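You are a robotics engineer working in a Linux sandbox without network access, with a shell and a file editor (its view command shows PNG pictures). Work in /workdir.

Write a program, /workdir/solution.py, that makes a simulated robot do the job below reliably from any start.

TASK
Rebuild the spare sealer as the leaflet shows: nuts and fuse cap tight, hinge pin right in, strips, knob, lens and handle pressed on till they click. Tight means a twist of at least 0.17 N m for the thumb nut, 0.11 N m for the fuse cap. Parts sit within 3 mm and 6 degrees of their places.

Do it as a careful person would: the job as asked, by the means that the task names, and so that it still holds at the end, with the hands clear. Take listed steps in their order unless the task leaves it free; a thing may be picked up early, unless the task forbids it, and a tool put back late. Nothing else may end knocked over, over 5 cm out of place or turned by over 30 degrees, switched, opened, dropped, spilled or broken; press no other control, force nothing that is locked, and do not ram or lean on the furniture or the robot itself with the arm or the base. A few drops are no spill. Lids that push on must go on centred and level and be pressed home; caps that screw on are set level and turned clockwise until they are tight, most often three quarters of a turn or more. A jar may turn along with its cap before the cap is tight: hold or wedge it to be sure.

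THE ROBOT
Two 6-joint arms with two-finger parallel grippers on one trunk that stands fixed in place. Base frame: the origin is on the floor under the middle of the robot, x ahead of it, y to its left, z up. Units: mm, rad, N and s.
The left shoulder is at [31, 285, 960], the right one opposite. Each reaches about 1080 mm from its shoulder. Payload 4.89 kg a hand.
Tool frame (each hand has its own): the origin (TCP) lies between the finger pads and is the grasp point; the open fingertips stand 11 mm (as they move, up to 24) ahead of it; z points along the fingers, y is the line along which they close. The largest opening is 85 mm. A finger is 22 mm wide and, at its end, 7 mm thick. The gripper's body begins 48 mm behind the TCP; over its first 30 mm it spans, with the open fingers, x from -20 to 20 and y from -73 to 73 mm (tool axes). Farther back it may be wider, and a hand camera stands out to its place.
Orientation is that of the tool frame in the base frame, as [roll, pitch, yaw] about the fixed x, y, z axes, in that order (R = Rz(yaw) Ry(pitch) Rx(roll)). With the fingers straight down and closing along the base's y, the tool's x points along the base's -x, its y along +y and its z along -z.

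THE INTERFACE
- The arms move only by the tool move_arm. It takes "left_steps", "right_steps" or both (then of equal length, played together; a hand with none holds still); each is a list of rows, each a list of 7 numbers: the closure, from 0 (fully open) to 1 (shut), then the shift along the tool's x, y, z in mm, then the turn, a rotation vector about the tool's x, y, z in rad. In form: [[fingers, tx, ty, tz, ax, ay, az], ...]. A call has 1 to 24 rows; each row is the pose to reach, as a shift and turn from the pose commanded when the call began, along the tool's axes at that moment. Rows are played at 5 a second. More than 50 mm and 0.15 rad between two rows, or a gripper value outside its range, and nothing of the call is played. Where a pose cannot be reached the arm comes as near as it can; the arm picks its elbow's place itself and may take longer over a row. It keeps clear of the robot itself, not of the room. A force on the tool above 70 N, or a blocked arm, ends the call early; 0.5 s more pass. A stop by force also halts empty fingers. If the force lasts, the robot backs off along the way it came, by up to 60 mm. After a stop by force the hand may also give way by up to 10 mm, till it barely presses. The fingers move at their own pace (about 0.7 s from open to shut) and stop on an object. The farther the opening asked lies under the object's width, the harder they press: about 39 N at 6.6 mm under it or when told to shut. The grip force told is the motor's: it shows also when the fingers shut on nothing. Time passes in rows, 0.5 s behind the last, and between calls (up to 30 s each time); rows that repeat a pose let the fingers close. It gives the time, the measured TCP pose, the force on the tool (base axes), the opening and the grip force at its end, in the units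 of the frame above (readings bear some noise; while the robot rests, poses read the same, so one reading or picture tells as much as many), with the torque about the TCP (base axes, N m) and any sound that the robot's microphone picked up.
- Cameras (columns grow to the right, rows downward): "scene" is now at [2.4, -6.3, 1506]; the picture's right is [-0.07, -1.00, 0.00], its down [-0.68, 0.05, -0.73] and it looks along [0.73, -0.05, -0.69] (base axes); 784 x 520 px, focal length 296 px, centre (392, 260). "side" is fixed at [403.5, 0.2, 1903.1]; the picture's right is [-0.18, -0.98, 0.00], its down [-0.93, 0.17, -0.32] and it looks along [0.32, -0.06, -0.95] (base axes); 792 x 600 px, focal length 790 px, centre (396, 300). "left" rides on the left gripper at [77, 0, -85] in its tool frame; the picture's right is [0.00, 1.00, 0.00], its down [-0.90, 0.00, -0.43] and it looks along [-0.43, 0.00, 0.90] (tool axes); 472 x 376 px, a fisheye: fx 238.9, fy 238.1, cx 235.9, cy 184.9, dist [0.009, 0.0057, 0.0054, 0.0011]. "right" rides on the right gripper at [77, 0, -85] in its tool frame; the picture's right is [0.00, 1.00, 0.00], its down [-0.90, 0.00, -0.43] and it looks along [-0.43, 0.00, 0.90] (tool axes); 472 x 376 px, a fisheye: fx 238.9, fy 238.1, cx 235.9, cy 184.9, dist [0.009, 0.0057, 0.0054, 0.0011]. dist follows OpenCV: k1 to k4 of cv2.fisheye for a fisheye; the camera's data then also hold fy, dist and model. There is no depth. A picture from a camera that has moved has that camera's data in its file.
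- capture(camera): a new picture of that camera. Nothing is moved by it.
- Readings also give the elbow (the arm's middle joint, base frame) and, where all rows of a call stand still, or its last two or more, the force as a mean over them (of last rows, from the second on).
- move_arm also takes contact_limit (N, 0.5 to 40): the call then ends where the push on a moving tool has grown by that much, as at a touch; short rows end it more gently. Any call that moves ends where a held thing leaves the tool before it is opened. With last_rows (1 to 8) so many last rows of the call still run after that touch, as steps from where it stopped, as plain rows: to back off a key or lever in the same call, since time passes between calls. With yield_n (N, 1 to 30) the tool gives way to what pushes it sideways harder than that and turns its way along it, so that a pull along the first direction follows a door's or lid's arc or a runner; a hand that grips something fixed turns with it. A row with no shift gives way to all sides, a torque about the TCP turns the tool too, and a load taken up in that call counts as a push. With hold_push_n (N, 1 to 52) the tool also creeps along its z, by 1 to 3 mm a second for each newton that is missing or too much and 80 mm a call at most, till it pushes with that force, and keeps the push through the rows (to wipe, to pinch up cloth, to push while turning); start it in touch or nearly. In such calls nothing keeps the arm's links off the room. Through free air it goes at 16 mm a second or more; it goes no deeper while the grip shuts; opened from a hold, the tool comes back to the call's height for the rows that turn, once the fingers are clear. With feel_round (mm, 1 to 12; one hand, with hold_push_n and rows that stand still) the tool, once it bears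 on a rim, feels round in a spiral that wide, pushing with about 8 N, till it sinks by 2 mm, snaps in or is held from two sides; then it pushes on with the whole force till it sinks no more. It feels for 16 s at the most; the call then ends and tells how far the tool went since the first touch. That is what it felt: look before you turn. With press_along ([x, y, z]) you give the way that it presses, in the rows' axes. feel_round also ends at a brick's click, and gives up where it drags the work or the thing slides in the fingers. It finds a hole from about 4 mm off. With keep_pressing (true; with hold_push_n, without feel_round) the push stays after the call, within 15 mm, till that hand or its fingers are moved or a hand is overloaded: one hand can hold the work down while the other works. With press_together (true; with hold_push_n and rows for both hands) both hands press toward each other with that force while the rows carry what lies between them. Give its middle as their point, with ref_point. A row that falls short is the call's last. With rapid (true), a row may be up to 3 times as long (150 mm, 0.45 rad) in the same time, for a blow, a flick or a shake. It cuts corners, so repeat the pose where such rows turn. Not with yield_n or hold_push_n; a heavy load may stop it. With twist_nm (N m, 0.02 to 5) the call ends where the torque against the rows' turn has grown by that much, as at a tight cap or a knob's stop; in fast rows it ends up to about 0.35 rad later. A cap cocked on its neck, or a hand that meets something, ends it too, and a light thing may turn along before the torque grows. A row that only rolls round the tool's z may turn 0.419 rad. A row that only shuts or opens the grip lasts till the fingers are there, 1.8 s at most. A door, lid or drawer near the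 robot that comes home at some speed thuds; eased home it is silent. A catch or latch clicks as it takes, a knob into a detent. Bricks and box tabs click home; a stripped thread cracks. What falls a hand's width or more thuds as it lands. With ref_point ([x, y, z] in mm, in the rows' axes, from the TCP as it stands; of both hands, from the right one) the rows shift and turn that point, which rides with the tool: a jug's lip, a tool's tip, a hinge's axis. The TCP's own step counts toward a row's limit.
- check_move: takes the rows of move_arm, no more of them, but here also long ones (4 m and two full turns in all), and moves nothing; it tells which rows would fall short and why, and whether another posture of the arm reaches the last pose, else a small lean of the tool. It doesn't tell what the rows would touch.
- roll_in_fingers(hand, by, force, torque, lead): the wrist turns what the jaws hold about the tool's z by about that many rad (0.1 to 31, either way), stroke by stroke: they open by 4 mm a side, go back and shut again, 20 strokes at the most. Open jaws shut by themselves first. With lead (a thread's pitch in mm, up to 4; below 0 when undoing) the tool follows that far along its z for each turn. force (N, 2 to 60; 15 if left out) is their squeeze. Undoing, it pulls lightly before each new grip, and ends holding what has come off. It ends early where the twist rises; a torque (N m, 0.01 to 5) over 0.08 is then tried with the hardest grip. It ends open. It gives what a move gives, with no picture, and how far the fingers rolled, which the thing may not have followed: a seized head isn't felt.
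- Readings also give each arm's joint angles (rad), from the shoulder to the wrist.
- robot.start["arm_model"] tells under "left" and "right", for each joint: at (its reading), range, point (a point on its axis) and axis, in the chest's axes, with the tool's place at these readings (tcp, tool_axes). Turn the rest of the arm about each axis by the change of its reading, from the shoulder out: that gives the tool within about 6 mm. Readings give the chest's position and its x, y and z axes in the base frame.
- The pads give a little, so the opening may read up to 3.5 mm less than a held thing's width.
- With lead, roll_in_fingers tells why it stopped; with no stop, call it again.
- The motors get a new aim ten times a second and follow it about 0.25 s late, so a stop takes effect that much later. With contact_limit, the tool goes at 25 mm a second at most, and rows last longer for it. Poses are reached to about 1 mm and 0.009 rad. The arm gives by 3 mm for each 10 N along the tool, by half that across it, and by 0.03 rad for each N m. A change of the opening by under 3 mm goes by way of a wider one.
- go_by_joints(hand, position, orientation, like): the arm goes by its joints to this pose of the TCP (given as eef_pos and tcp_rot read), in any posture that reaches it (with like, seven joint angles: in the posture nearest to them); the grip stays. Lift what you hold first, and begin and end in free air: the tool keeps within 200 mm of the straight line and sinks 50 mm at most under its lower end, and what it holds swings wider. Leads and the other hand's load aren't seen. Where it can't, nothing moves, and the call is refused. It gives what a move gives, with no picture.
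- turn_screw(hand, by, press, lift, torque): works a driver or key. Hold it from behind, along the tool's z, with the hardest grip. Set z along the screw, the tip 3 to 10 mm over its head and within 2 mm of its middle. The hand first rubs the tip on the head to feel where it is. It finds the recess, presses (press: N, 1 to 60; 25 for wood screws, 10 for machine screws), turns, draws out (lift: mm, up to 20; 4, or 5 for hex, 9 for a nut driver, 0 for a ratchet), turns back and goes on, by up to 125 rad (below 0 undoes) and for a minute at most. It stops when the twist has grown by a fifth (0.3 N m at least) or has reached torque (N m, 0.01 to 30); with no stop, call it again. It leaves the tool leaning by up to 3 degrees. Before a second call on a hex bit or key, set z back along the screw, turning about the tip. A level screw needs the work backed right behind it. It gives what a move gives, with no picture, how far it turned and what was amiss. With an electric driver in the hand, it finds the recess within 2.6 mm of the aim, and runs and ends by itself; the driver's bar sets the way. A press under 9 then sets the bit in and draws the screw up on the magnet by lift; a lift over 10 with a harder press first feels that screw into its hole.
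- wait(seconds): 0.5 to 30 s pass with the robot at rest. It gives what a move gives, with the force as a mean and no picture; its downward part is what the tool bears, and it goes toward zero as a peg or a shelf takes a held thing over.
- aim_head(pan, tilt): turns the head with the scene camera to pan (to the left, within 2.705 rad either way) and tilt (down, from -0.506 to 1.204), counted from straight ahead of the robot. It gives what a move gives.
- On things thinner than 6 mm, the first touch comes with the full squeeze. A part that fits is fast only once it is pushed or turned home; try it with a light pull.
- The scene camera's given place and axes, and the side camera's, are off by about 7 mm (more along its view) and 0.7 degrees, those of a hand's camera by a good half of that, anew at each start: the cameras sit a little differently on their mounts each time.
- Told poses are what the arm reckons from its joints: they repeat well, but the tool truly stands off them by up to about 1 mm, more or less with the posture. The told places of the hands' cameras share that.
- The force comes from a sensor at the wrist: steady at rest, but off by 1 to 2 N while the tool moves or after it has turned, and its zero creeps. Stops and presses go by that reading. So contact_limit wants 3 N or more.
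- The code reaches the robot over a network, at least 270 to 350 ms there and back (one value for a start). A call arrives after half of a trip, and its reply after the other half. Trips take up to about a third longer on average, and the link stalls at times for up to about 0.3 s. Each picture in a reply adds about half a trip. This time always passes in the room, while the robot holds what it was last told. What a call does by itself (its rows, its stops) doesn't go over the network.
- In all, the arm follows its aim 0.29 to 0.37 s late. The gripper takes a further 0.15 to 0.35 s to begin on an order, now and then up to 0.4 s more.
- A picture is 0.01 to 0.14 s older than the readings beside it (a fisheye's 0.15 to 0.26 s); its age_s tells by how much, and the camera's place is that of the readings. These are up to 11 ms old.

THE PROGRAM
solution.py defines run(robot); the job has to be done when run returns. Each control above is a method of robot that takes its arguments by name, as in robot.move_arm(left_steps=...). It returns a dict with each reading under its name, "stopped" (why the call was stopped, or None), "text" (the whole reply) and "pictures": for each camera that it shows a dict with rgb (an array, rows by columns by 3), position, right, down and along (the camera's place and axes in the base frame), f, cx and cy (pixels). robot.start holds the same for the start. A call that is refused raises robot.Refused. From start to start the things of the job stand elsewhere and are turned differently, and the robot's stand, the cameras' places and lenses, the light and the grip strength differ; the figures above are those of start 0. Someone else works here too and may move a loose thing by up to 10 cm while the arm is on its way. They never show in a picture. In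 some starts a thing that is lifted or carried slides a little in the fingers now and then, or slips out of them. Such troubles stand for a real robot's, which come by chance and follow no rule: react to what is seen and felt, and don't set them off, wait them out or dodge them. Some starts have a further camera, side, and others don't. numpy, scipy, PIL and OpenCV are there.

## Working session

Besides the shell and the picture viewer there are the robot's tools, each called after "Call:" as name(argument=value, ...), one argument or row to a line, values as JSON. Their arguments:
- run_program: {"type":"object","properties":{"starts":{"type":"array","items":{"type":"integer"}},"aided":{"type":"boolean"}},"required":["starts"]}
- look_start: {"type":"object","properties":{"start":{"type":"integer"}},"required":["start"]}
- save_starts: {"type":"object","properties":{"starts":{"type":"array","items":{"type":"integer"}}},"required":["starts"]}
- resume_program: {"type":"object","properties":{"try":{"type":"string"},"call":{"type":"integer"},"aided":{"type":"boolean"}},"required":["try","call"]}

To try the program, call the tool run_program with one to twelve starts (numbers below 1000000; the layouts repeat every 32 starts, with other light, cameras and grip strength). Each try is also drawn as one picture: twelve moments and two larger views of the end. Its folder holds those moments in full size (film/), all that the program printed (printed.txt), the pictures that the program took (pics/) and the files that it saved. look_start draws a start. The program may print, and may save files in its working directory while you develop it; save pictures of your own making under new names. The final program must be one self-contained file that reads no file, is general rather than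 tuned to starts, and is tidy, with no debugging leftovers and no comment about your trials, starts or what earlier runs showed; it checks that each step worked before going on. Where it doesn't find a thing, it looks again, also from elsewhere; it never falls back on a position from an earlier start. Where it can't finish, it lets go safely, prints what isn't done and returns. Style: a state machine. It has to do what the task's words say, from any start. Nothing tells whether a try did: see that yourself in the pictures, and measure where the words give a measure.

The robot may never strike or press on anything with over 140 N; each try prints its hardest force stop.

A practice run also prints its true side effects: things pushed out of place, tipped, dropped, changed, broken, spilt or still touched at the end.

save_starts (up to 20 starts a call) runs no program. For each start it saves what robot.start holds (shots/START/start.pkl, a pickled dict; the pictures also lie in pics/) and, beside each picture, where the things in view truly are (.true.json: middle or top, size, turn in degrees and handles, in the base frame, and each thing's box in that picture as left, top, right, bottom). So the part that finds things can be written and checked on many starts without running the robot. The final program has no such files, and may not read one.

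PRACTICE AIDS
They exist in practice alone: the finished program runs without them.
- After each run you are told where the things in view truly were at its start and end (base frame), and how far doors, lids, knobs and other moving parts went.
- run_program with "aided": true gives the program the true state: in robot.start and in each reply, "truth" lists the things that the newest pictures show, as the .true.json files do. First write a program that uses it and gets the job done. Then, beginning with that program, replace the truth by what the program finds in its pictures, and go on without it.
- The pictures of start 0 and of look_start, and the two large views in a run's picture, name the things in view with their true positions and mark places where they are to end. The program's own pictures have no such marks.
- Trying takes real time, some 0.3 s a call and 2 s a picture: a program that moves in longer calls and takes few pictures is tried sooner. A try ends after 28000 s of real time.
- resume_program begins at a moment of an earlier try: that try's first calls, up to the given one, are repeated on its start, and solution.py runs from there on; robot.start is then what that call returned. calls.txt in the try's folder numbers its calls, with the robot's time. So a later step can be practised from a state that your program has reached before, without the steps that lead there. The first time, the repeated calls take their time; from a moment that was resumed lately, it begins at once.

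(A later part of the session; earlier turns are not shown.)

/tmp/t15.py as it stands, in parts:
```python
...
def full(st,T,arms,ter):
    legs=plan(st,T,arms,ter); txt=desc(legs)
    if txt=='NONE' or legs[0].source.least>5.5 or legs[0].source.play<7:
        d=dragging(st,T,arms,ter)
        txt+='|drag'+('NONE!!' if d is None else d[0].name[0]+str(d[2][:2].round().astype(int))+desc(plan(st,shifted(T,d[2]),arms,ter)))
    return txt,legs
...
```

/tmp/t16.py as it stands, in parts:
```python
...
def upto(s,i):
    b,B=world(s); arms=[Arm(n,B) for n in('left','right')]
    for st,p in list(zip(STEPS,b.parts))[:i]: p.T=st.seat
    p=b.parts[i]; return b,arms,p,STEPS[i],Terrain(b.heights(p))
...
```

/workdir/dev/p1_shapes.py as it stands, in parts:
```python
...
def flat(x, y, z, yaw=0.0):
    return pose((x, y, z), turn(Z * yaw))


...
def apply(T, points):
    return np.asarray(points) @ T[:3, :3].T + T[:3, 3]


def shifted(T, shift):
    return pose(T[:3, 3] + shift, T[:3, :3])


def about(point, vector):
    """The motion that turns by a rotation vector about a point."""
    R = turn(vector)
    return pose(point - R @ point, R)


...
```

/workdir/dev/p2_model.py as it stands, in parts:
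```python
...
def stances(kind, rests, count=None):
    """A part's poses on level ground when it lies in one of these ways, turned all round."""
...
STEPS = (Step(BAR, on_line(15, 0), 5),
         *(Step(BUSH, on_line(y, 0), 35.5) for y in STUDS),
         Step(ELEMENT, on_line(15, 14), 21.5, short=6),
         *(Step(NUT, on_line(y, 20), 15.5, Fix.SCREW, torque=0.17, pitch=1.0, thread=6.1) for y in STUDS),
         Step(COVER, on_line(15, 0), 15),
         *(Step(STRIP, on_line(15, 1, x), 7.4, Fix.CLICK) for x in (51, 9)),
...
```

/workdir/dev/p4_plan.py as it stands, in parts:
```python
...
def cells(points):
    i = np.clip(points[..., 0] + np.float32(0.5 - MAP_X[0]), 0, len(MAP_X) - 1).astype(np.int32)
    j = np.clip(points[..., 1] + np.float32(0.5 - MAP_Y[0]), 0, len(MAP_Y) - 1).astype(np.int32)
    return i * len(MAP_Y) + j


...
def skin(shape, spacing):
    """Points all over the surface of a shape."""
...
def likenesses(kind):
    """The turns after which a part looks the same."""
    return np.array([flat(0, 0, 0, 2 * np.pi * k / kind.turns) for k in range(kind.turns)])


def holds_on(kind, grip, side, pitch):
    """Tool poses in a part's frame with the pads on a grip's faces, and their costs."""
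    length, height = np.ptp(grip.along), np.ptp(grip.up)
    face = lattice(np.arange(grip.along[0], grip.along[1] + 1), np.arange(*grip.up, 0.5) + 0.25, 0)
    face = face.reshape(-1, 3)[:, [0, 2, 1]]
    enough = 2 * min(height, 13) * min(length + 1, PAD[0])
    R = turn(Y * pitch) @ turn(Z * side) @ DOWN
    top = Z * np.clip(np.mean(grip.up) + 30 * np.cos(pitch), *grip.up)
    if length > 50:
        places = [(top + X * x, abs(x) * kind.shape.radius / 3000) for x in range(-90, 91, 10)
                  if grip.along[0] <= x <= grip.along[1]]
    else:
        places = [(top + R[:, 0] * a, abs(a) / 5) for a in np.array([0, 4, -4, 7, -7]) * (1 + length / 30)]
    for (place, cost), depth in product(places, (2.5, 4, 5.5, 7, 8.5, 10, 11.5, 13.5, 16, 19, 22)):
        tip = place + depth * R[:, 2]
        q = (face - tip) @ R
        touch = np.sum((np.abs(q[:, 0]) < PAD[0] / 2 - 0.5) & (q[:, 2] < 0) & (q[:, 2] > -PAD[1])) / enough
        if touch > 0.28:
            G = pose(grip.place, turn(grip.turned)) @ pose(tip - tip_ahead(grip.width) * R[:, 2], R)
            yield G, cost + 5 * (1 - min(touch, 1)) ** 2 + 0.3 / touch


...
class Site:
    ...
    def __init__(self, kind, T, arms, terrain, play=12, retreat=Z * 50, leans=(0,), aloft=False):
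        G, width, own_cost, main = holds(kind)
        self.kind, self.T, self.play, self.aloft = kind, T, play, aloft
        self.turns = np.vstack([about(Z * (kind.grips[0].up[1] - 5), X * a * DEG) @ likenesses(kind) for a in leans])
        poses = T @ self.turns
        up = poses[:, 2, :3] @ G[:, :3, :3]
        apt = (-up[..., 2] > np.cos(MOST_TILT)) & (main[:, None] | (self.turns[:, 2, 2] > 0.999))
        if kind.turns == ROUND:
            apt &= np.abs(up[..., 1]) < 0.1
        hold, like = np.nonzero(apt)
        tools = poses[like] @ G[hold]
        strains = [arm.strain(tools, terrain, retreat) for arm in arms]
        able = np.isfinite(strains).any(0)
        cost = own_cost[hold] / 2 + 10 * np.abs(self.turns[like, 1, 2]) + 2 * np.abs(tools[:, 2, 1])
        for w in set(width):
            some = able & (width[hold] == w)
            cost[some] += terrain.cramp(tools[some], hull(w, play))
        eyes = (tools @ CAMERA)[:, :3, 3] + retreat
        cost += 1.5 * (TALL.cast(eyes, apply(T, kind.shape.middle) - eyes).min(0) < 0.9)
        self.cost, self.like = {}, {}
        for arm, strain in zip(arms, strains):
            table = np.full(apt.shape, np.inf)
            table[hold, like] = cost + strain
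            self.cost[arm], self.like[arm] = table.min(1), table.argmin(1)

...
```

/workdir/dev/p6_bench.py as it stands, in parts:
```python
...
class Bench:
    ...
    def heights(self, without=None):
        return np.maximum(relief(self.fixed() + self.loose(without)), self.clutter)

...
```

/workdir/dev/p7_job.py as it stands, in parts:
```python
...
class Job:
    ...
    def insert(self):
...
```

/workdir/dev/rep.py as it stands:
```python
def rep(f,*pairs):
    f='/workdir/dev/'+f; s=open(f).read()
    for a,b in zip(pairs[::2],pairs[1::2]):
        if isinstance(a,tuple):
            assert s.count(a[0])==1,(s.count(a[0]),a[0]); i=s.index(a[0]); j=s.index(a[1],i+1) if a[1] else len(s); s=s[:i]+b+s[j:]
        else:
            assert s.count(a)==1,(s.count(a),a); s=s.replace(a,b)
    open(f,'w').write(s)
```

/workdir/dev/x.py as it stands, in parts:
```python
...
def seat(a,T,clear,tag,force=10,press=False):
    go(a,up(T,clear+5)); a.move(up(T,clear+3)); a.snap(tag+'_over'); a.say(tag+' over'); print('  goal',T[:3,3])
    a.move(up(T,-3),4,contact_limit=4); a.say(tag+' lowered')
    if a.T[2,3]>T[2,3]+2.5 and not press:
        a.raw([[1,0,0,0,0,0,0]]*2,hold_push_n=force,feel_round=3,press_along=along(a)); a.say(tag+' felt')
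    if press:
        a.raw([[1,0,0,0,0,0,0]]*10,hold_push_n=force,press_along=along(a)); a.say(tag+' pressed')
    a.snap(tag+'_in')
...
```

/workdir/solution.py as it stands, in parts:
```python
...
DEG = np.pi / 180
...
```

```bash
cd /workdir/dev && cat > /tmp/t18.py <<'E'
import sys; sys.path.insert(0,'/tmp')
from t16 import *
rng=np.random.default_rng(int(sys.argv[1]))
for i in map(int,sys.argv[2:]):
  for rest in STEPS[i].kind.rests or (np.zeros(3),):
    print(STEPS[i].kind.name.split()[-1],(rest/DEG).round()[:2],end=' '); t0=time.time()
    for s in rng.choice([0,5,7,11,12,13,21,22,24,25,26],6):
        b,arms,p,st,ter=upto(s,i); k=p.kind; pts=skin(k.shape,4)
        for _ in range(5000):
            c=p.centre+(st.seat[:3,3]-p.centre)*rng.uniform()+rng.normal(0,40,3); T=flat(c[0],c[1],0,rng.uniform(0,7))@stances(k,[rest])[0]
            h=ter.heights[cells(apply(T,pts))]/10
            if np.ptp(h)<7 and apply(T,pts)[:,0].min()>-265: break
        T=shifted(T,Z*h.max()); txt=full(st,T,arms,ter)[0]
        print(txt+(f'({s},{c[0]:.0f},{c[1]:.0f})' if txt.endswith(('NONE','!!')) else ''),end='  ',flush=True)
    print(round((time.time()-t0)/6))
E
(python3 /tmp/t18.py 0 1 3 4 7 9 10 11 > /tmp/o1.txt 2>&1 &  python3 /tmp/t18.py 1 12 13 14 15 16 17 > /tmp/o2.txt 2>&1; wait); cat /tmp/o1.txt /tmp/o2.txt | cut -c1-280
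```

```text
bush [ 0. 90.] r9  l1>l7  l5w14>l7  r9>l1  l4>l7  NONE|dragr[ 30 -52]r6w14>l7  3
element [180.   0.] NONE|dragNONE!!(13,1,19)  NONE|dragNONE!!(11,-80,1)  NONE|dragNONE!!(24,-197,-22)  NONE|dragNONE!!(12,-7,11)  NONE|dragNONE!!(11,-87,2)  NONE|dragNONE!!(25,-173,-21)  0
nut [ 0. 90.] l7  r6w13>r4  r1>l4  r0>l4  l2w13>l4  r2w13>l4  3
nut [180.   0.] r9p4>r4|dragr[  0 -15]r7>r4  l13>l5  l8>l4  l7>l4  l6>l4  l8>l4  5
strip [103.   0.] NONE|dragl[-5 14]NONE(13,-73,321)  NONE|dragl[  0 -15]NONE(0,-45,306)  NONE|dragl[-34   6]NONE(12,29,236)  l8w7.5^>r4  NONE|dragl[-15  -3]NONE(24,-19,274)  NONE|dragl[10 11]NONE(24,-68,391)  11
buffer [ 0. 90.] l2>l5  r5  r1>r5  l2>l5  NONE|dragr[   0 -100]r0>l5  l5  3
fuse [ 0. 90.] NONE|dragl[-15   0]NONE(11,28,-261)  NONE|dragr[15  0]NONE(0,-173,-221)  NONE|dragr[-7 13]NONE(7,-250,-241)  NONE|dragl[ 30 -18]NONE(13,-160,-235)  NONE|dragl[13  7]NONE(11,-18,-274)  NONE|dragr[-18 -30]NONE(22,-136,-96)  8
module [90.  0.] r11w37>r0  l5w37>r0  l5w37>l0  l6w37>l0  NONE|dragl[13  7]l9w37>l0  l5w37>l0  3
module [-90.  -0.] l5w37>l0  l6w37>l1  l7w37>r0  NONE|dragr[-35   0]r10w37>l0  l10w37>r0  l15w37p7>l0  3
module [ 0. 90.] l7>l0  l4  r4  l4  l5  r6>r0  1
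module [  -0. -110.] NONE|dragl[-7 13]NONE(11,137,269)  l8>l1  NONE|dragNONE!!(21,-86,182)  NONE|dragl[13 -8]NONE(22,-99,202)  NONE|dragl[-15   0]NONE(13,103,217)  l9>l0  3
module [ -0. -90.] l4  l4  NONE|dragl[-7 13]NONE(22,-104,106)  l4>l0  l4>l0  l4  1
lens [ 0. 90.] Traceback (most recent call last):
  File "/tmp/t18.py", line 10, in <module>
    c=p.centre+(st.seat[:3,3]-p.centre)*rng.uniform()+rng.normal(0,40,3); T=flat(c[0],c[1],0,rng.uniform(0,7))@stances(k,[rest])[0]
      ^^^^^^^^
  File "/workdir/dev/p6_bench.py", line 31, in centre
    return apply(self.T, self.kind.shape.middle)
  File "/workdir/dev/p1_shapes.py", line 49, in apply
    return np.asarray(points) @ T[:3, :3].T + T[:3, 3]
                                ~^^^^^^^^
TypeError: 'NoneType' object is not subscriptable
```

```bash
cd /workdir/dev && python3 - <<'E'
from rep import rep
rep('p4_plan.py',
"        self.turns = np.vstack([about(Z * (kind.grips[0].up[1] - 5), X * a * DEG) @ likenesses(kind) for a in leans])\n",
"""        alike = likenesses(kind)[:1 if aloft else None]
        self.turns = np.vstack([about(Z * (kind.grips[0].up[1] - 5), X * a * DEG) @ alike for a in leans])
""",
"        places = [(top + R[:, 0] * a, abs(a) / 5) for a in np.array([0, 4, -4, 7, -7]) * (1 + length / 30)]\n",
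"""        offsets = np.array([4, 7, 10, 13, 16, 20][:6 if abs(np.sin(2 * pitch)) > 0.6 else 2]) * (1 + length / 30)
        places = [(top + R[:, 0] * a, min(abs(a), 8) / 5) for a in (0, *offsets, *-offsets)]
""")
E
sed -i 's/pts=skin(k.shape,4)/pts=skin(k.shape,4); p.T=flat(0,-300*(-1)**(i==17),0) if p.T is None else p.T/' /tmp/t18.py
(python3 /tmp/t18.py 0 1 4 7 9 10 11 > /tmp/o1.txt 2>&1 &  python3 /tmp/t18.py 1 12 13 14 15 16 17 > /tmp/o2.txt 2>&1; wait); cat /tmp/o1.txt /tmp/o2.txt | cut -c1-280
```

```text
bush [ 0. 90.] r9  l1>l7  l5w14>l7  r9>l1  l4>l7  NONE|dragr[ 30 -52]r6w14>l7  2
nut [ 0. 90.] l8w13>l8  l2w13>l4  l6  r3w13>l4  l4w13>l4  r2w13>r4  3
nut [180.   0.] NONE|dragr[ 0 35]r5>r4  r6>r4  r7>l4  l7>l4  r7>r4  NONE|dragl[ 8 13]NONE(26,104,51)  5
strip [103.   0.] NONE|dragl[ 0 15]NONE(0,-10,309)  NONE|dragl[-59  10]NONE(25,141,292)  NONE|dragl[ 0 15]NONE(26,-6,262)  NONE|dragl[-15  -3]NONE(5,-102,242)  NONE|dragl[ 0 15]NONE(25,57,288)  NONE|dragl[  0 -15]NONE(12,31,376)  9
buffer [ 0. 90.] l1>l5  l0>l5  NONE|dragl[30 52]l1>l5  r3>l5  l7  r2w42>l5  4
fuse [ 0. 90.] l7w38p7>l8  r1>r8  r2>r8  l11  NONE|dragr[-35   0]r8  r0>r8  4
module [90.  0.] r10w37>r0  NONE|dragl[-13   7]NONE(22,-38,170)  l5w37>l0  NONE|dragl[30 17]NONE(13,80,156)  r6w37>r1  NONE|dragl[-15   0]NONE(25,-70,270)  4
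module [-90.  -0.] l5w37>l1  l5w37>r0  l5w37>l0  l5w37>l0  l5w37>l0  NONE|dragl[-7 13]NONE(24,-47,159)  3
module [ 0. 90.] NONE|dragl[-13   7]r9p4>l0  l8>l1  l5  NONE|dragl[  8 -13]NONE(5,-116,141)  NONE|dragr[-7 13]l5  r4  3
module [  -0. -110.] l6>l0  NONE|dragNONE!!(12,-86,114)  l7>l0  NONE|dragl[ 8 13]NONE(5,-119,107)  NONE|dragNONE!!(5,-123,173)  NONE|dragNONE!!(12,-237,239)  3
module [ -0. -90.] l4>l0  l4>l0  l7  l4>l0  l4>l0  l5>l1  2
lens [ 0. 90.] l6w12>l8  l8  r8  r9  r2w12>r8  r0>r8  2
lens [180.   0.] l6>l8  l7>l8  NONE|dragl[ -8 -13]NONE(21,-85,-89)  l8>l8  r6>r8  r7>r8  4
cap [ 0. 90.] l2>l4  r0>r4  r4  r6  r2w27>r4  r4  3
cap [180.   0.] l5>l4  l4>l4  r4>r4  r4>r4  r4>r6  r4>r4  6
knob [ 0. 90.] r8w17>r5  l5  r5  r0>l5  r0>r5  l1>l5  3
knob [180.   0.] l8p7>l5  r5>l5  r5>r5  r5>l5  l5>l5  l6>l5  4
arm [90.  0.] NONE|dragl[  0 -15]NONE(13,87,-6)  NONE|dragl[  0 -35]NONE(11,-68,-3)  NONE|dragl[ -5 -14]NONE(13,-222,42)  l7w18^>r4  r7w18^>l4  r7w18^>l4>l1  6
arm [-90.  -0.] NONE|dragr[ 3 15]NONE(24,-29,-383)  l8w18^>r3  l7w18^>r4  NONE|dragr[-10 -59]NONE(25,83,-5)  NONE|dragl[  3 -15]NONE(13,69,-34)  r7w18^>l4  6
pin [ 0. 85.] r2  r1  r5w8>r1  r13w8p7>r1|dragr[  0 -15]r7w8p7>r1  r0>r1  r2w8>r1  2
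pin [180.   0.] r8w8>l1  l8w8>l1  r8w8>r1  r7w8>r1  l11w8>l1  r8w8>r1  6
handle [90.  0.] NONE|dragl[ 8 13]NONE(22,-156,152)  NONE|dragl[ 8 13]NONE(13,9,252)  r5w21^>l3>r1  NONE|dragl[  0 -15]NONE(12,-84,310)  NONE|dragr[ 8 13]NONE(25,-115,237)  NONE|dragl[ 0 15]NONE(13,8,343)  7
handle [180.   0.] NONE|dragl[ 0 15]NONE(13,34,265)  NONE|dragl[  0 -15]NONE(22,-97,292)  NONE|dragl[  0 -15]NONE(24,-123,320)  NONE|dragl[-7 13]NONE(21,-111,221)  NONE|dragl[-7 13]NONE(25,-180,219)  NONE|dragr[ 0 15]NONE(25,-118,198)  12
```

```bash
cd /workdir; ls; ls dev; wc -l dev/*.py; cat dev/p1_shapes.py
```

```text
dev
pics
runs
shots
solution.py
start0
v
__pycache__
bak1
build.py
cal.pkl
coarse.pkl
e_1.py
e_debug.py
e_exp.py
e_survey.py
lg.py
lib.py
m2.pkl
m2.py
m3.py
meas.py
ov.py
p1_shapes.py
p2_model.py
p3_vision.py
p4_plan.py
p5_hand.py
p6_bench.py
p7_job.py
rep.py
sheet.py
sm.py
sv.py
tw.py
worlds.pkl
x.py
     6 dev/build.py
    29 dev/e_1.py
    79 dev/e_debug.py
    18 dev/e_exp.py
    44 dev/e_survey.py
     9 dev/lg.py
    51 dev/lib.py
    35 dev/m2.py
    39 dev/m3.py
    86 dev/meas.py
    23 dev/ov.py
   206 dev/p1_shapes.py
   240 dev/p2_model.py
   317 dev/p3_vision.py
   458 dev/p4_plan.py
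   154 dev/p5_hand.py
   128 dev/p6_bench.py
   354 dev/p7_job.py
     8 dev/rep.py
    16 dev/sheet.py
    23 dev/sm.py
    28 dev/sv.py
    17 dev/tw.py
    90 dev/x.py
  2458 total
from copy import copy
from dataclasses import dataclass
from enum import Enum, auto
from functools import cached_property, lru_cache
from itertools import product

import cv2
import numpy as np

cv2.setNumThreads(1)


class Mishap(Exception):
    """Something did not go as it should; the step is taken up again from a fresh look."""


# --------------------------------------------------------------------------
# Poses: 4 x 4 matrices, mm and rad
# --------------------------------------------------------------------------
X, Y, Z = np.eye(3)
DEG = np.pi / 180


def turn(vector):
    return cv2.Rodrigues(np.asarray(vector, float))[0]


def turn_vector(R):
    return cv2.Rodrigues(np.ascontiguousarray(R, float))[0].ravel()


def pose(p=(0, 0, 0), R=None):
    T = np.eye(4)
    T[:3, 3] = p
    if R is not None:
        T[:3, :3] = R
    return T


def flat(x, y, z, yaw=0.0):
    return pose((x, y, z), turn(Z * yaw))


def inverse(T):
    return pose(-T[:3, :3].T @ T[:3, 3], T[:3, :3].T)


def apply(T, points):
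    return np.asarray(points) @ T[:3, :3].T + T[:3, 3]


def shifted(T, shift):
    return pose(T[:3, 3] + shift, T[:3, :3])


def about(point, vector):
    """The motion that turns by a rotation vector about a point."""
    R = turn(vector)
    return pose(point - R @ point, R)


def yaw_of(T):
    return np.arctan2(T[1, 0], T[0, 0])


def wrap(angle):
    return (angle + np.pi) % (2 * np.pi) - np.pi


def norm(v):
    return np.sqrt(np.einsum('...i,...i', v, v))


def unit(v):
    return v / np.maximum(norm(v), 1e-9)[..., None]


# --------------------------------------------------------------------------
# Shapes made of boxes and cylinders
# --------------------------------------------------------------------------
class Solid:
    """A box, or a cylinder along its own z. A solid of no colour only adds its outline."""

    def __init__(self, T, half, is_round, colour):
        self.T, self.half, self.is_round, self.colour = T, np.array(half, float), is_round, colour

    def edges(self):
        """Points on the sharp edges, and the edges' directions there."""
        points, ways = [], []
        if self.is_round:
            a = np.linspace(0, 2 * np.pi, int(np.clip(3 * self.half[0], 12, 32)), endpoint=False)
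            ring = np.c_[np.cos(a), np.sin(a), 0 * a]
            for z in {-self.half[2], self.half[2]}:
                points.append(ring * self.half[0] + Z * z)
                ways.append(np.cross(Z, ring))
        else:
            for i, way in enumerate(np.eye(3)):
                n = int(min(self.half[i] / 1.4, 8 + self.half[i] / 5))
                along = ((np.arange(n) + 1) / (n + 1) * 2 - 1)[:, None] * way
                for a, b in ((1, 1), (1, -1), (-1, 1), (-1, -1)):
                    points.append((along + np.roll((0, a, b), i)) * self.half)
                    ways.append(np.tile(way, (n, 1)))
        return apply(self.T, np.vstack(points)), np.vstack(ways) @ self.T[:3, :3].T

    def flanks(self, eye):
        """Points on the two lines that bound a cylinder as seen from the eye."""
        e = apply(inverse(self.T), eye)
        r, n = self.half[0], int(min(self.half[2] / 1.2, 14))
        spread = np.arccos(min(r / max(norm(e[:2]), 1e-6), 1))
        a = np.repeat(np.arctan2(e[1], e[0]) + np.array([-spread, spread]), n)
        z = np.tile(((np.arange(n) + 1) / (n + 1) * 2 - 1) * self.half[2], 2)
        return apply(self.T, np.c_[r * np.cos(a), r * np.sin(a), z]), np.tile(self.T[:3, 2], (2 * n, 1))


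def box(x, y, z, colour):
    """A box from three spans; a single number is a width about zero."""
    spans = np.array([(-s / 2, s / 2) if np.isscalar(s) else sorted(s) for s in (x, y, z)])
    return Solid(pose(spans.mean(1)), np.ptp(spans, axis=1) / 2, False, colour)


def rod(diameter, span, colour, at=(0, 0, 0), axis=Z):
    """A cylinder over a span along an axis through a point."""
    R = turn(np.cross(Z, axis) * np.pi / 2)
    return Solid(pose(np.array(at) + axis * np.mean(span), R),
                 (diameter / 2, diameter / 2, abs(span[1] - span[0]) / 2), True, colour)


def link(a, b, thickness, width):
    """A box between two joints in the y-z plane."""
    a, b = np.array([0, *a], float), np.array([0, *b], float)
    R = turn(X * np.arctan2(b[2] - a[2], b[1] - a[1]))
    return Solid(pose((a + b) / 2, R), np.array([width, norm(b - a) + 0.8 * thickness, thickness]) / 2, False, 'black')


class Shape:
    def __init__(self, *solids):
        self.solids = solids
        self.R = np.array([s.T[:3, :3] for s in solids])
        self.centre = np.array([s.T[:3, 3] for s in solids])
        self.half = np.array([s.half for s in solids])
        self.is_round = np.array([s.is_round for s in solids])
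        self.colours = np.array([s.colour or '' for s in solids])

    @cached_property
    def edges(self):
        return tuple(np.vstack(p) for p in zip(*(s.edges() for s in self.solids)))

    @cached_property
    def middle(self):
        return (self.edges[0].min(0) + self.edges[0].max(0)) / 2

    @cached_property
    def radius(self):
        return norm(self.edges[0] - self.middle).max()

    def moved(self, T):
        return [Solid(T @ s.T, s.half, s.is_round, s.colour) for s in self.solids]

    def local(self, points):
        return (np.atleast_2d(points) - self.centre[:, None]) @ self.R

    def distance(self, points):
        """How far the points lie outside the shape; below zero inside it."""
        q = np.abs(self.local(points))
        k = self.is_round
        q[k, :, 0], q[k, :, 1] = norm(q[k, :, :2]), 0
        q -= self.half[:, None]
        return (norm(np.maximum(q, 0)) + np.minimum(q.max(2), 0)).min(0)

    def cast(self, eyes, rays, grow=0.0):
        """For each solid and ray: the multiple of the ray at which it enters (inf: it misses)."""
        o = self.local(eyes).astype(np.float32)
        d = np.atleast_2d(rays).astype(np.float32) @ self.R.astype(np.float32) + np.float32(1e-9)
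        o, d = np.broadcast_arrays(o, d)
        half = np.maximum(self.half + grow, 0.01)[:, None].astype(np.float32)
        mid, span = -o / d, half / np.abs(d)
        k = self.is_round
        if k.any():
            dd = d[k, :, 0] ** 2 + d[k, :, 1] ** 2
            miss = (o[k, :, 0] * d[k, :, 1] - o[k, :, 1] * d[k, :, 0]) ** 2 / dd
            chord = (half[k, :, 0] ** 2 - miss) / dd
            mid[k, :, 0] = mid[k, :, 1] = -(o[k, :, 0] * d[k, :, 0] + o[k, :, 1] * d[k, :, 1]) / dd
            span[k, :, 0] = span[k, :, 1] = np.sign(chord) * np.sqrt(np.abs(chord))
        a, b = mid - span, mid + span
        enter = np.maximum(np.maximum(a[..., 0], a[..., 1]), a[..., 2])
        leave = np.minimum(np.minimum(b[..., 0], b[..., 1]), b[..., 2])
        return np.where((enter <= leave) & (enter > 0), enter, np.inf)

    def paint(self, eyes, rays):
        """The colour that each ray meets ('' for none), and at which multiple of the ray."""
        hits = self.cast(eyes, rays)
        hits[self.colours == ''] = np.inf
        return np.where(np.isfinite(hits.min(0)), self.colours[hits.argmin(0)], ''), hits.min(0)

    def outline(self, eye):
        """The edge points that the eye sees, and the edges' directions."""
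        pieces = [self.edges] + [s.flanks(eye) for s in self.solids if s.is_round and s.colour]
        points, ways = (np.vstack(p) for p in zip(*pieces))
        seen = self.cast(eye, points - eye, -0.15).min(0) > 1 - 0.3 / norm(points - eye)
        return points[seen], ways[seen]


def lattice(xs, ys, z):
    """The points of a level grid, indexed by x and then y."""
    x, y = np.meshgrid(xs, ys, indexing='ij')
    return np.stack([x, y, np.full(x.shape, z)], axis=-1).astype(np.float32)
```

```bash
cd /workdir; cat dev/p2_model.py
```

```text
# --------------------------------------------------------------------------
# The bench. Its frame has the origin on the table under the middle of the
# sealer, x towards the leaflet, y to the left and z up.
# --------------------------------------------------------------------------
BENCH_HEIGHT = 740.0                       # a first guess; it is measured by touch
BENCH_X, BENCH_Y = (-270, 300), (-600, 580)
DECK = 50.0
LINE = 30.0                                # x of the sealing line
STUDS = (135.0, -105.0)
HINGE = np.array([LINE, -160.0, DECK + 40])


def on_deck(height):
    return DECK, DECK + height


def ring(outer, bore, span, colour, at=(0, 0, 0)):
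    return [rod(outer, span, colour, at), rod(bore, (span[1], span[1]), None, at)]


def sealer_fittings():
    solids = ring(23.7, 16.6, on_deck(11.5), 'black', (LINE, 176, 0))
    solids += ring(19.6, 10.2, on_deck(23.6), 'black', (-38, 0, 0))
    solids += [rod(9.6, on_deck(8), 'white', (-38, -65, 0))]
    solids += [rod(5.3, on_deck(35.7), 'brass', (LINE, y, 0)) for y in STUDS]
    solids += [rod(4.3, on_deck(8.4), 'white', (x, y, 0)) for x in (9, 51) for y in (75, -45)]
    solids += [box((14, 46), (-175.5, -144.5), on_deck(22), 'blue')]
    for s in (1, -1):
        solids += [box((19, 41), (15 + s * 101, 15 + s * 104.3), on_deck(5), 'black'),
                   box((-35 + s * 16.6, -35 + s * 19.4), (74.6, 125.4), on_deck(8), 'black'),
                   box((-54.4, -15.6), (100 + s * 22.6, 100 + s * 25.4), on_deck(8), 'black'),
                   box((LINE + s * 15.8, LINE + s * 21.8), (-181, -139.7), on_deck(55.5), 'blue'),
                   box((14, 46), (-160 + s * 15.5, -160 + s * 18.4), on_deck(35.5 - s * 7.5), 'blue')]
        solids += [rod(8.7, (s * x, s * x), None, HINGE, X) for x in (15.8, 21.8)]
        solids += [box((LINE + t * 7.6, LINE + t * 11), (15 + s * 89, 15 + s * 104.3), on_deck(5), 'black')
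                   for t in (1, -1)]
    return solids


def racks():
    solids = [box((-233.3, -113.3), 380, (0, 6), 'wood'),
              box((-232.3, -194.3), (145, 165), (6, 36), 'wood'),
              box((-232.3, -194.3), (-180, -160), (6, 16), 'wood'),
              box((-202.5, -174.5), (-281, -231), (0, 14), 'wood'),
              box((-202.5, -174.5), (-318, -281), (0, 4), 'wood')]
    solids += [box((-168, -113.3), (y - 5, y + 5), (6, 18), 'wood') for y in (65, -65)]
    for x in (-194.3, -162.3):
        solids += [box((x - 3, x + 3), (-340, -318), (0, 12), 'wood')]
        solids += [box((x - 3, x + 3), (y - 3, y + 3), (0, 19), 'wood') for y in (-337, -321)]
    return solids


BODY = box((-62, 65.3), (-188.5, 193.4), (0, DECK - 0.8), 'blue')
FEET = [box(160, (y - 12, y + 12), (0, 4), 'white') for y in (150, -150)]
SEALER = Shape(BODY, *sealer_fittings())
FIXTURES = Shape(*SEALER.solids, *FEET, *racks())
LANDMARKS = Shape(*SEALER.solids, racks()[0])
RIBS = [flat(x, 0, 18, np.pi / 2) for x in (-140, -148, -132)]
TALL = Shape(BODY, box((8, 52), (-181, -140), on_deck(55), 'blue'))
LEAFLET = Shape(*Shape(box((0, 4), 420, (0, 302), 'white')).moved(pose(R=turn(Y * 24.5 * DEG))))
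LEAFLET_STAND = Shape(*LEAFLET.solids, *LEAFLET.moved(flat(254, 0, 0, np.pi)), box((0, 254), 420, (0, 3), 'white'))


# --------------------------------------------------------------------------
# The parts. A part's frame has its origin under its middle; it goes into its
# place along its own -z.
# --------------------------------------------------------------------------
ROUND = 36
ON_SIDE, ON_END, OVERTURNED = X * np.pi / 2, Y * np.pi / 2, X * np.pi


@dataclass(frozen=True, eq=False)
class Grip:
    """Two opposite faces for the pads. In its own frame they are a width apart in y, and span x and z."""
    width: float
    along: tuple
    up: tuple
    place: tuple = (0, 0, 0)
    turned: tuple = (0, 0, 0)
    pitch: float = 180                     # the fingers may slant this many degrees along the faces


@dataclass(frozen=True, eq=False)
class Kind:
    name: str
    shape: Shape
    turns: int                             # like positions in one turn about its z
    grips: tuple                           # it is fitted with the first; the others serve to shift it
    rests: tuple = ()                      # the ways it may lie, other than upright


def disc(name, solids, diameter, height, reversible=False, foot=0):
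    face = (-0.45 * diameter, 0.45 * diameter)
    grips = Grip(diameter, (0, 0), (foot, height)), Grip(height, face, face, Z * height / 2, ON_SIDE, 0)
    return Kind(name, Shape(*solids), ROUND, grips, (ON_END,) if reversible else (ON_END, OVERTURNED))


def holes(diameter, z, places=((0, 0),)):
    return [rod(diameter, (z, z), None, (x, y, 0)) for x, y in places]


BAR = Kind('insulating bar', Shape(box(200, 14, (0, 14), 'brown')), 2, (Grip(14, (-100, 100), (0, 14), pitch=60),))
BUSH = disc('ceramic bush', ring(18, 6, (0, 14), 'white') + holes(6, 0), 18, 14, True)
ELEMENT = Kind('heating element',
               Shape(box(222, 5, (0, 1), 'white'), *ring(18, 6.4, (0, 6), 'orange', (120, 0, 0)),
                     *ring(18, 6.4, (0, 6), 'orange', (-120, 0, 0))),
               2, (Grip(5, (-90, 90), (0, 1), pitch=60),
                   *(Grip(18, (0, 0), (1, 6), X * 120, Z * a * DEG, 15) for a in (0, 45, 90, 135))),
               (OVERTURNED,))
NUT = disc('thumb nut', [*ring(24.7, 5.6, (4, 13), 'brass'), rod(13, (0, 4), 'brass')], 25, 13, foot=4)
COVER = Kind('glass cloth cover',
             Shape(box(170, 60, (0, 1), 'white'), box(170, 22, (1, 17), 'wood'),
                   *holes(5.9, 1, product((60, -60), (21, -21)))),
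             2, (Grip(22, (-85, 85), (1, 17), pitch=60),))
STRIP = Kind('clamp strip',
             Shape(box(160, 14, (0, 7.5), 'black'), box(60, 5, (7.5, 27), 'black'),
                   *holes(5.3, 7.5, ((60, 0), (-60, 0)))),
             2, (Grip(5, (-30, 30), (7.5, 27), pitch=60), Grip(7.5, (-80, 80), (-7, 7), Z * 3.75, ON_SIDE, 45)),
             (X * 103 * DEG,))
BUFFER = disc('rubber buffer', [rod(16, (0, 42), 'rubber')], 16, 42, True)
FUSE = disc('cartridge fuse', [rod(10, (9.2, 28.8), 'white'), rod(10, (0, 9.2), 'metal'), rod(10, (28.8, 38), 'metal')],
            10, 38, True)
TIMER = Kind('timer module',
             Shape(box(32, 44, (0, 25.4), 'white'), box((-21, -16), 27.6, (14, 24.6), 'red'),
                   rod(4.7, (25.4, 35), 'white')),
             1, (Grip(44, (-16, 16), (0, 26)), Grip(37, (-13, 13), (14, 24.6), X * -2.5, Z * np.pi / 2)),
             (ON_SIDE, -ON_SIDE, ON_END, -Y * 110 * DEG, -ON_END))
LENS = disc('lens', [rod(18, (0, 13), 'red')], 18, 12)
CAP = disc('fuse cap', [rod(27, (0, 26.2), 'grey'), rod(24.6, (26.2, 28), 'grey')], 28, 27)
KNOB = disc('timer knob', [rod(22.4, (0, 15.5), 'black'), rod(19.8, (15.5, 17.5), 'black'),
                           rod(12.2, (17.5, 18), 'white')], 23, 17)
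ARM = Kind('spare sealer arm',
           Shape(box((-183.5, 153.5), 30, (24, 42), 'blue'), box((153.5, 183.5), 30, (4, 42), 'blue'),
                 box((-86, 73), 12, (0, 24), 'wood'),
                 *[rod(5.7, (42, 52), 'white', (x, 0, 0)) for x in (-163, -113)],
                 *[rod(8.4, (y, y), None, (168.5, 0, 22), Y) for y in (15, -15)]),
           1, (Grip(30, (-45, 65), (24, 42), pitch=60),
               *(Grip(18, (-45, 65), (6, 15), Z * 33, s * ON_SIDE, 30) for s in (1, -1))),
           (ON_SIDE, -ON_SIDE))
PIN = Kind('hinge pin', Shape(rod(7.6, (0, 48), 'metal'), rod(16, (48, 61), 'metal')),
           ROUND, (Grip(16, (0, 0), (48, 61)), Grip(8, (0, 0), (15, 45))), (Y * 85 * DEG, OVERTURNED))
HANDLE = Kind('handle', Shape(box(82.6, 38.7, (0, 21), 'black')),
              2, (Grip(40, (-41, 41), (0, 21), pitch=60), Grip(21, (-41, 41), (-19, 19), Z * 10.5, ON_SIDE, 45),
                  Grip(40, (-41, 41), (0, 21), Z * 21, OVERTURNED, 45)),
              (ON_SIDE, OVERTURNED))


def stances(kind, rests, count=None):
    """A part's poses on level ground when it lies in one of these ways, turned all round."""
    found = []
    for rest in rests:
        T = pose(R=turn(rest))
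        T[2, 3] = -apply(T, kind.shape.edges[0])[:, 2].min()
        sweep = 2 * np.pi / (kind.turns if abs(T[2, 2]) > 0.99 else 1)
        n = int(sweep * (count / (2 * np.pi) if count else kind.shape.radius / 12 + 2.5)) + 1
        found += [flat(0, 0, 0, yaw) @ T for yaw in np.linspace(0, sweep, n, endpoint=False)]
    return found


def usual_rest(kind):
    return kind.rests[0] if kind is PIN else np.zeros(3)


# --------------------------------------------------------------------------
# The leaflet's steps
# --------------------------------------------------------------------------
class Fix(Enum):
    REST = auto()
    CLICK = auto()
    SCREW = auto()
    PUSH = auto()


@dataclass(frozen=True, eq=False)
class Step:
    kind: Kind
    seat: np.ndarray                       # the part's pose when it is in place
    entry: float                           # it meets its counterpart this far from there
    fix: Fix = Fix.REST
    base: Kind = None                      # the part that it goes on, if that is not the sealer itself
    short: float = 0.0                     # the fingers may have to let go this far from its place
    torque: float = 0.0
    pitch: float = 0.0
    thread: float = 0.0                    # the length that is screwed in


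def on_line(y, height, x=LINE):
    return flat(x, y, DECK + height, -np.pi / 2)


STEPS = (Step(BAR, on_line(15, 0), 5),
         *(Step(BUSH, on_line(y, 0), 35.5) for y in STUDS),
         Step(ELEMENT, on_line(15, 14), 21.5, short=6),
         *(Step(NUT, on_line(y, 20), 15.5, Fix.SCREW, torque=0.17, pitch=1.0, thread=6.1) for y in STUDS),
         Step(COVER, on_line(15, 0), 15),
         *(Step(STRIP, on_line(15, 1, x), 7.4, Fix.CLICK) for x in (51, 9)),
         Step(BUFFER, on_line(176, 0), 11.5),
         Step(FUSE, flat(-38, 0, DECK), 23.6),
         Step(TIMER, flat(-35, 100, DECK), 8),
         Step(LENS, flat(-38, -65, DECK), 8, Fix.CLICK),
         Step(CAP, flat(-38, 0, DECK + 14), 24, Fix.SCREW, torque=0.11, pitch=1.5, thread=4.8),
         Step(KNOB, flat(-35, 100, DECK + 26), 9, Fix.CLICK, TIMER),
         Step(ARM, on_line(8.5, 18), 33.5),
         Step(PIN, pose(HINGE + X * 26.2, turn(-Y * np.pi / 2)), 48, Fix.PUSH, short=8),
         Step(HANDLE, on_line(146, 60), 10, Fix.CLICK, ARM))


# --------------------------------------------------------------------------
# The gripper, in the tool frame
# --------------------------------------------------------------------------
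OPENING = 85.0
PAD = (22.0, 38.0)
DOWN = np.diag([-1.0, 1.0, -1.0])
CAMERA = pose((76.8, 0, -84.35), np.array([[0, -0.902735, -0.430197], [1, 0, 0], [0, -0.430197, 0.902735]]))


def finger_angle(gap):
    return np.arcsin((gap / 2 - 4.9) / 57.15)


def tip_ahead(gap):
    """How far the fingertips stand ahead of the TCP."""
    return 24 - 57.15 * (1 - np.cos(finger_angle(gap)))


def gripper(gap):
    g, t = gap / 2, tip_ahead(gap)
    crank = 0.6 - finger_angle(gap)
    elbow = (30.6 + 31.7 * np.cos(crank), -88 + 31.7 * np.sin(crank))
    finger = Shape(box(PAD[0], (g, g + 7.5), (t - PAD[1], t), 'black'),
                   box(PAD[0], (g + 7, g + 14.5), (t - 42, t - 6), 'black'),
                   link((g + 8, t - 46), (g + 26, t - 51), 15, 28),
                   link((g + 26, t - 52), elbow, 13, 24),
                   link((g + 8, t - 47), (13, -82), 13, 39),
                   link((30.6, -88), elbow, 15, 30))
    return Shape(*finger.solids, *finger.moved(flat(0, 0, 0, np.pi)),
                 box(26, 44, (-82, -48), 'black'), box(60, 84, (-110, -76), 'black'),
                 rod(84, (-200, -98), 'black'), rod(110, (-300, -190), 'black'),
                 box((60, 102), 46, (-120, -79), 'black'), box((30, 80), 36, (-130, -105), 'black'),
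                 box((-57, -29), 38, (-127, -78), 'black'))
```

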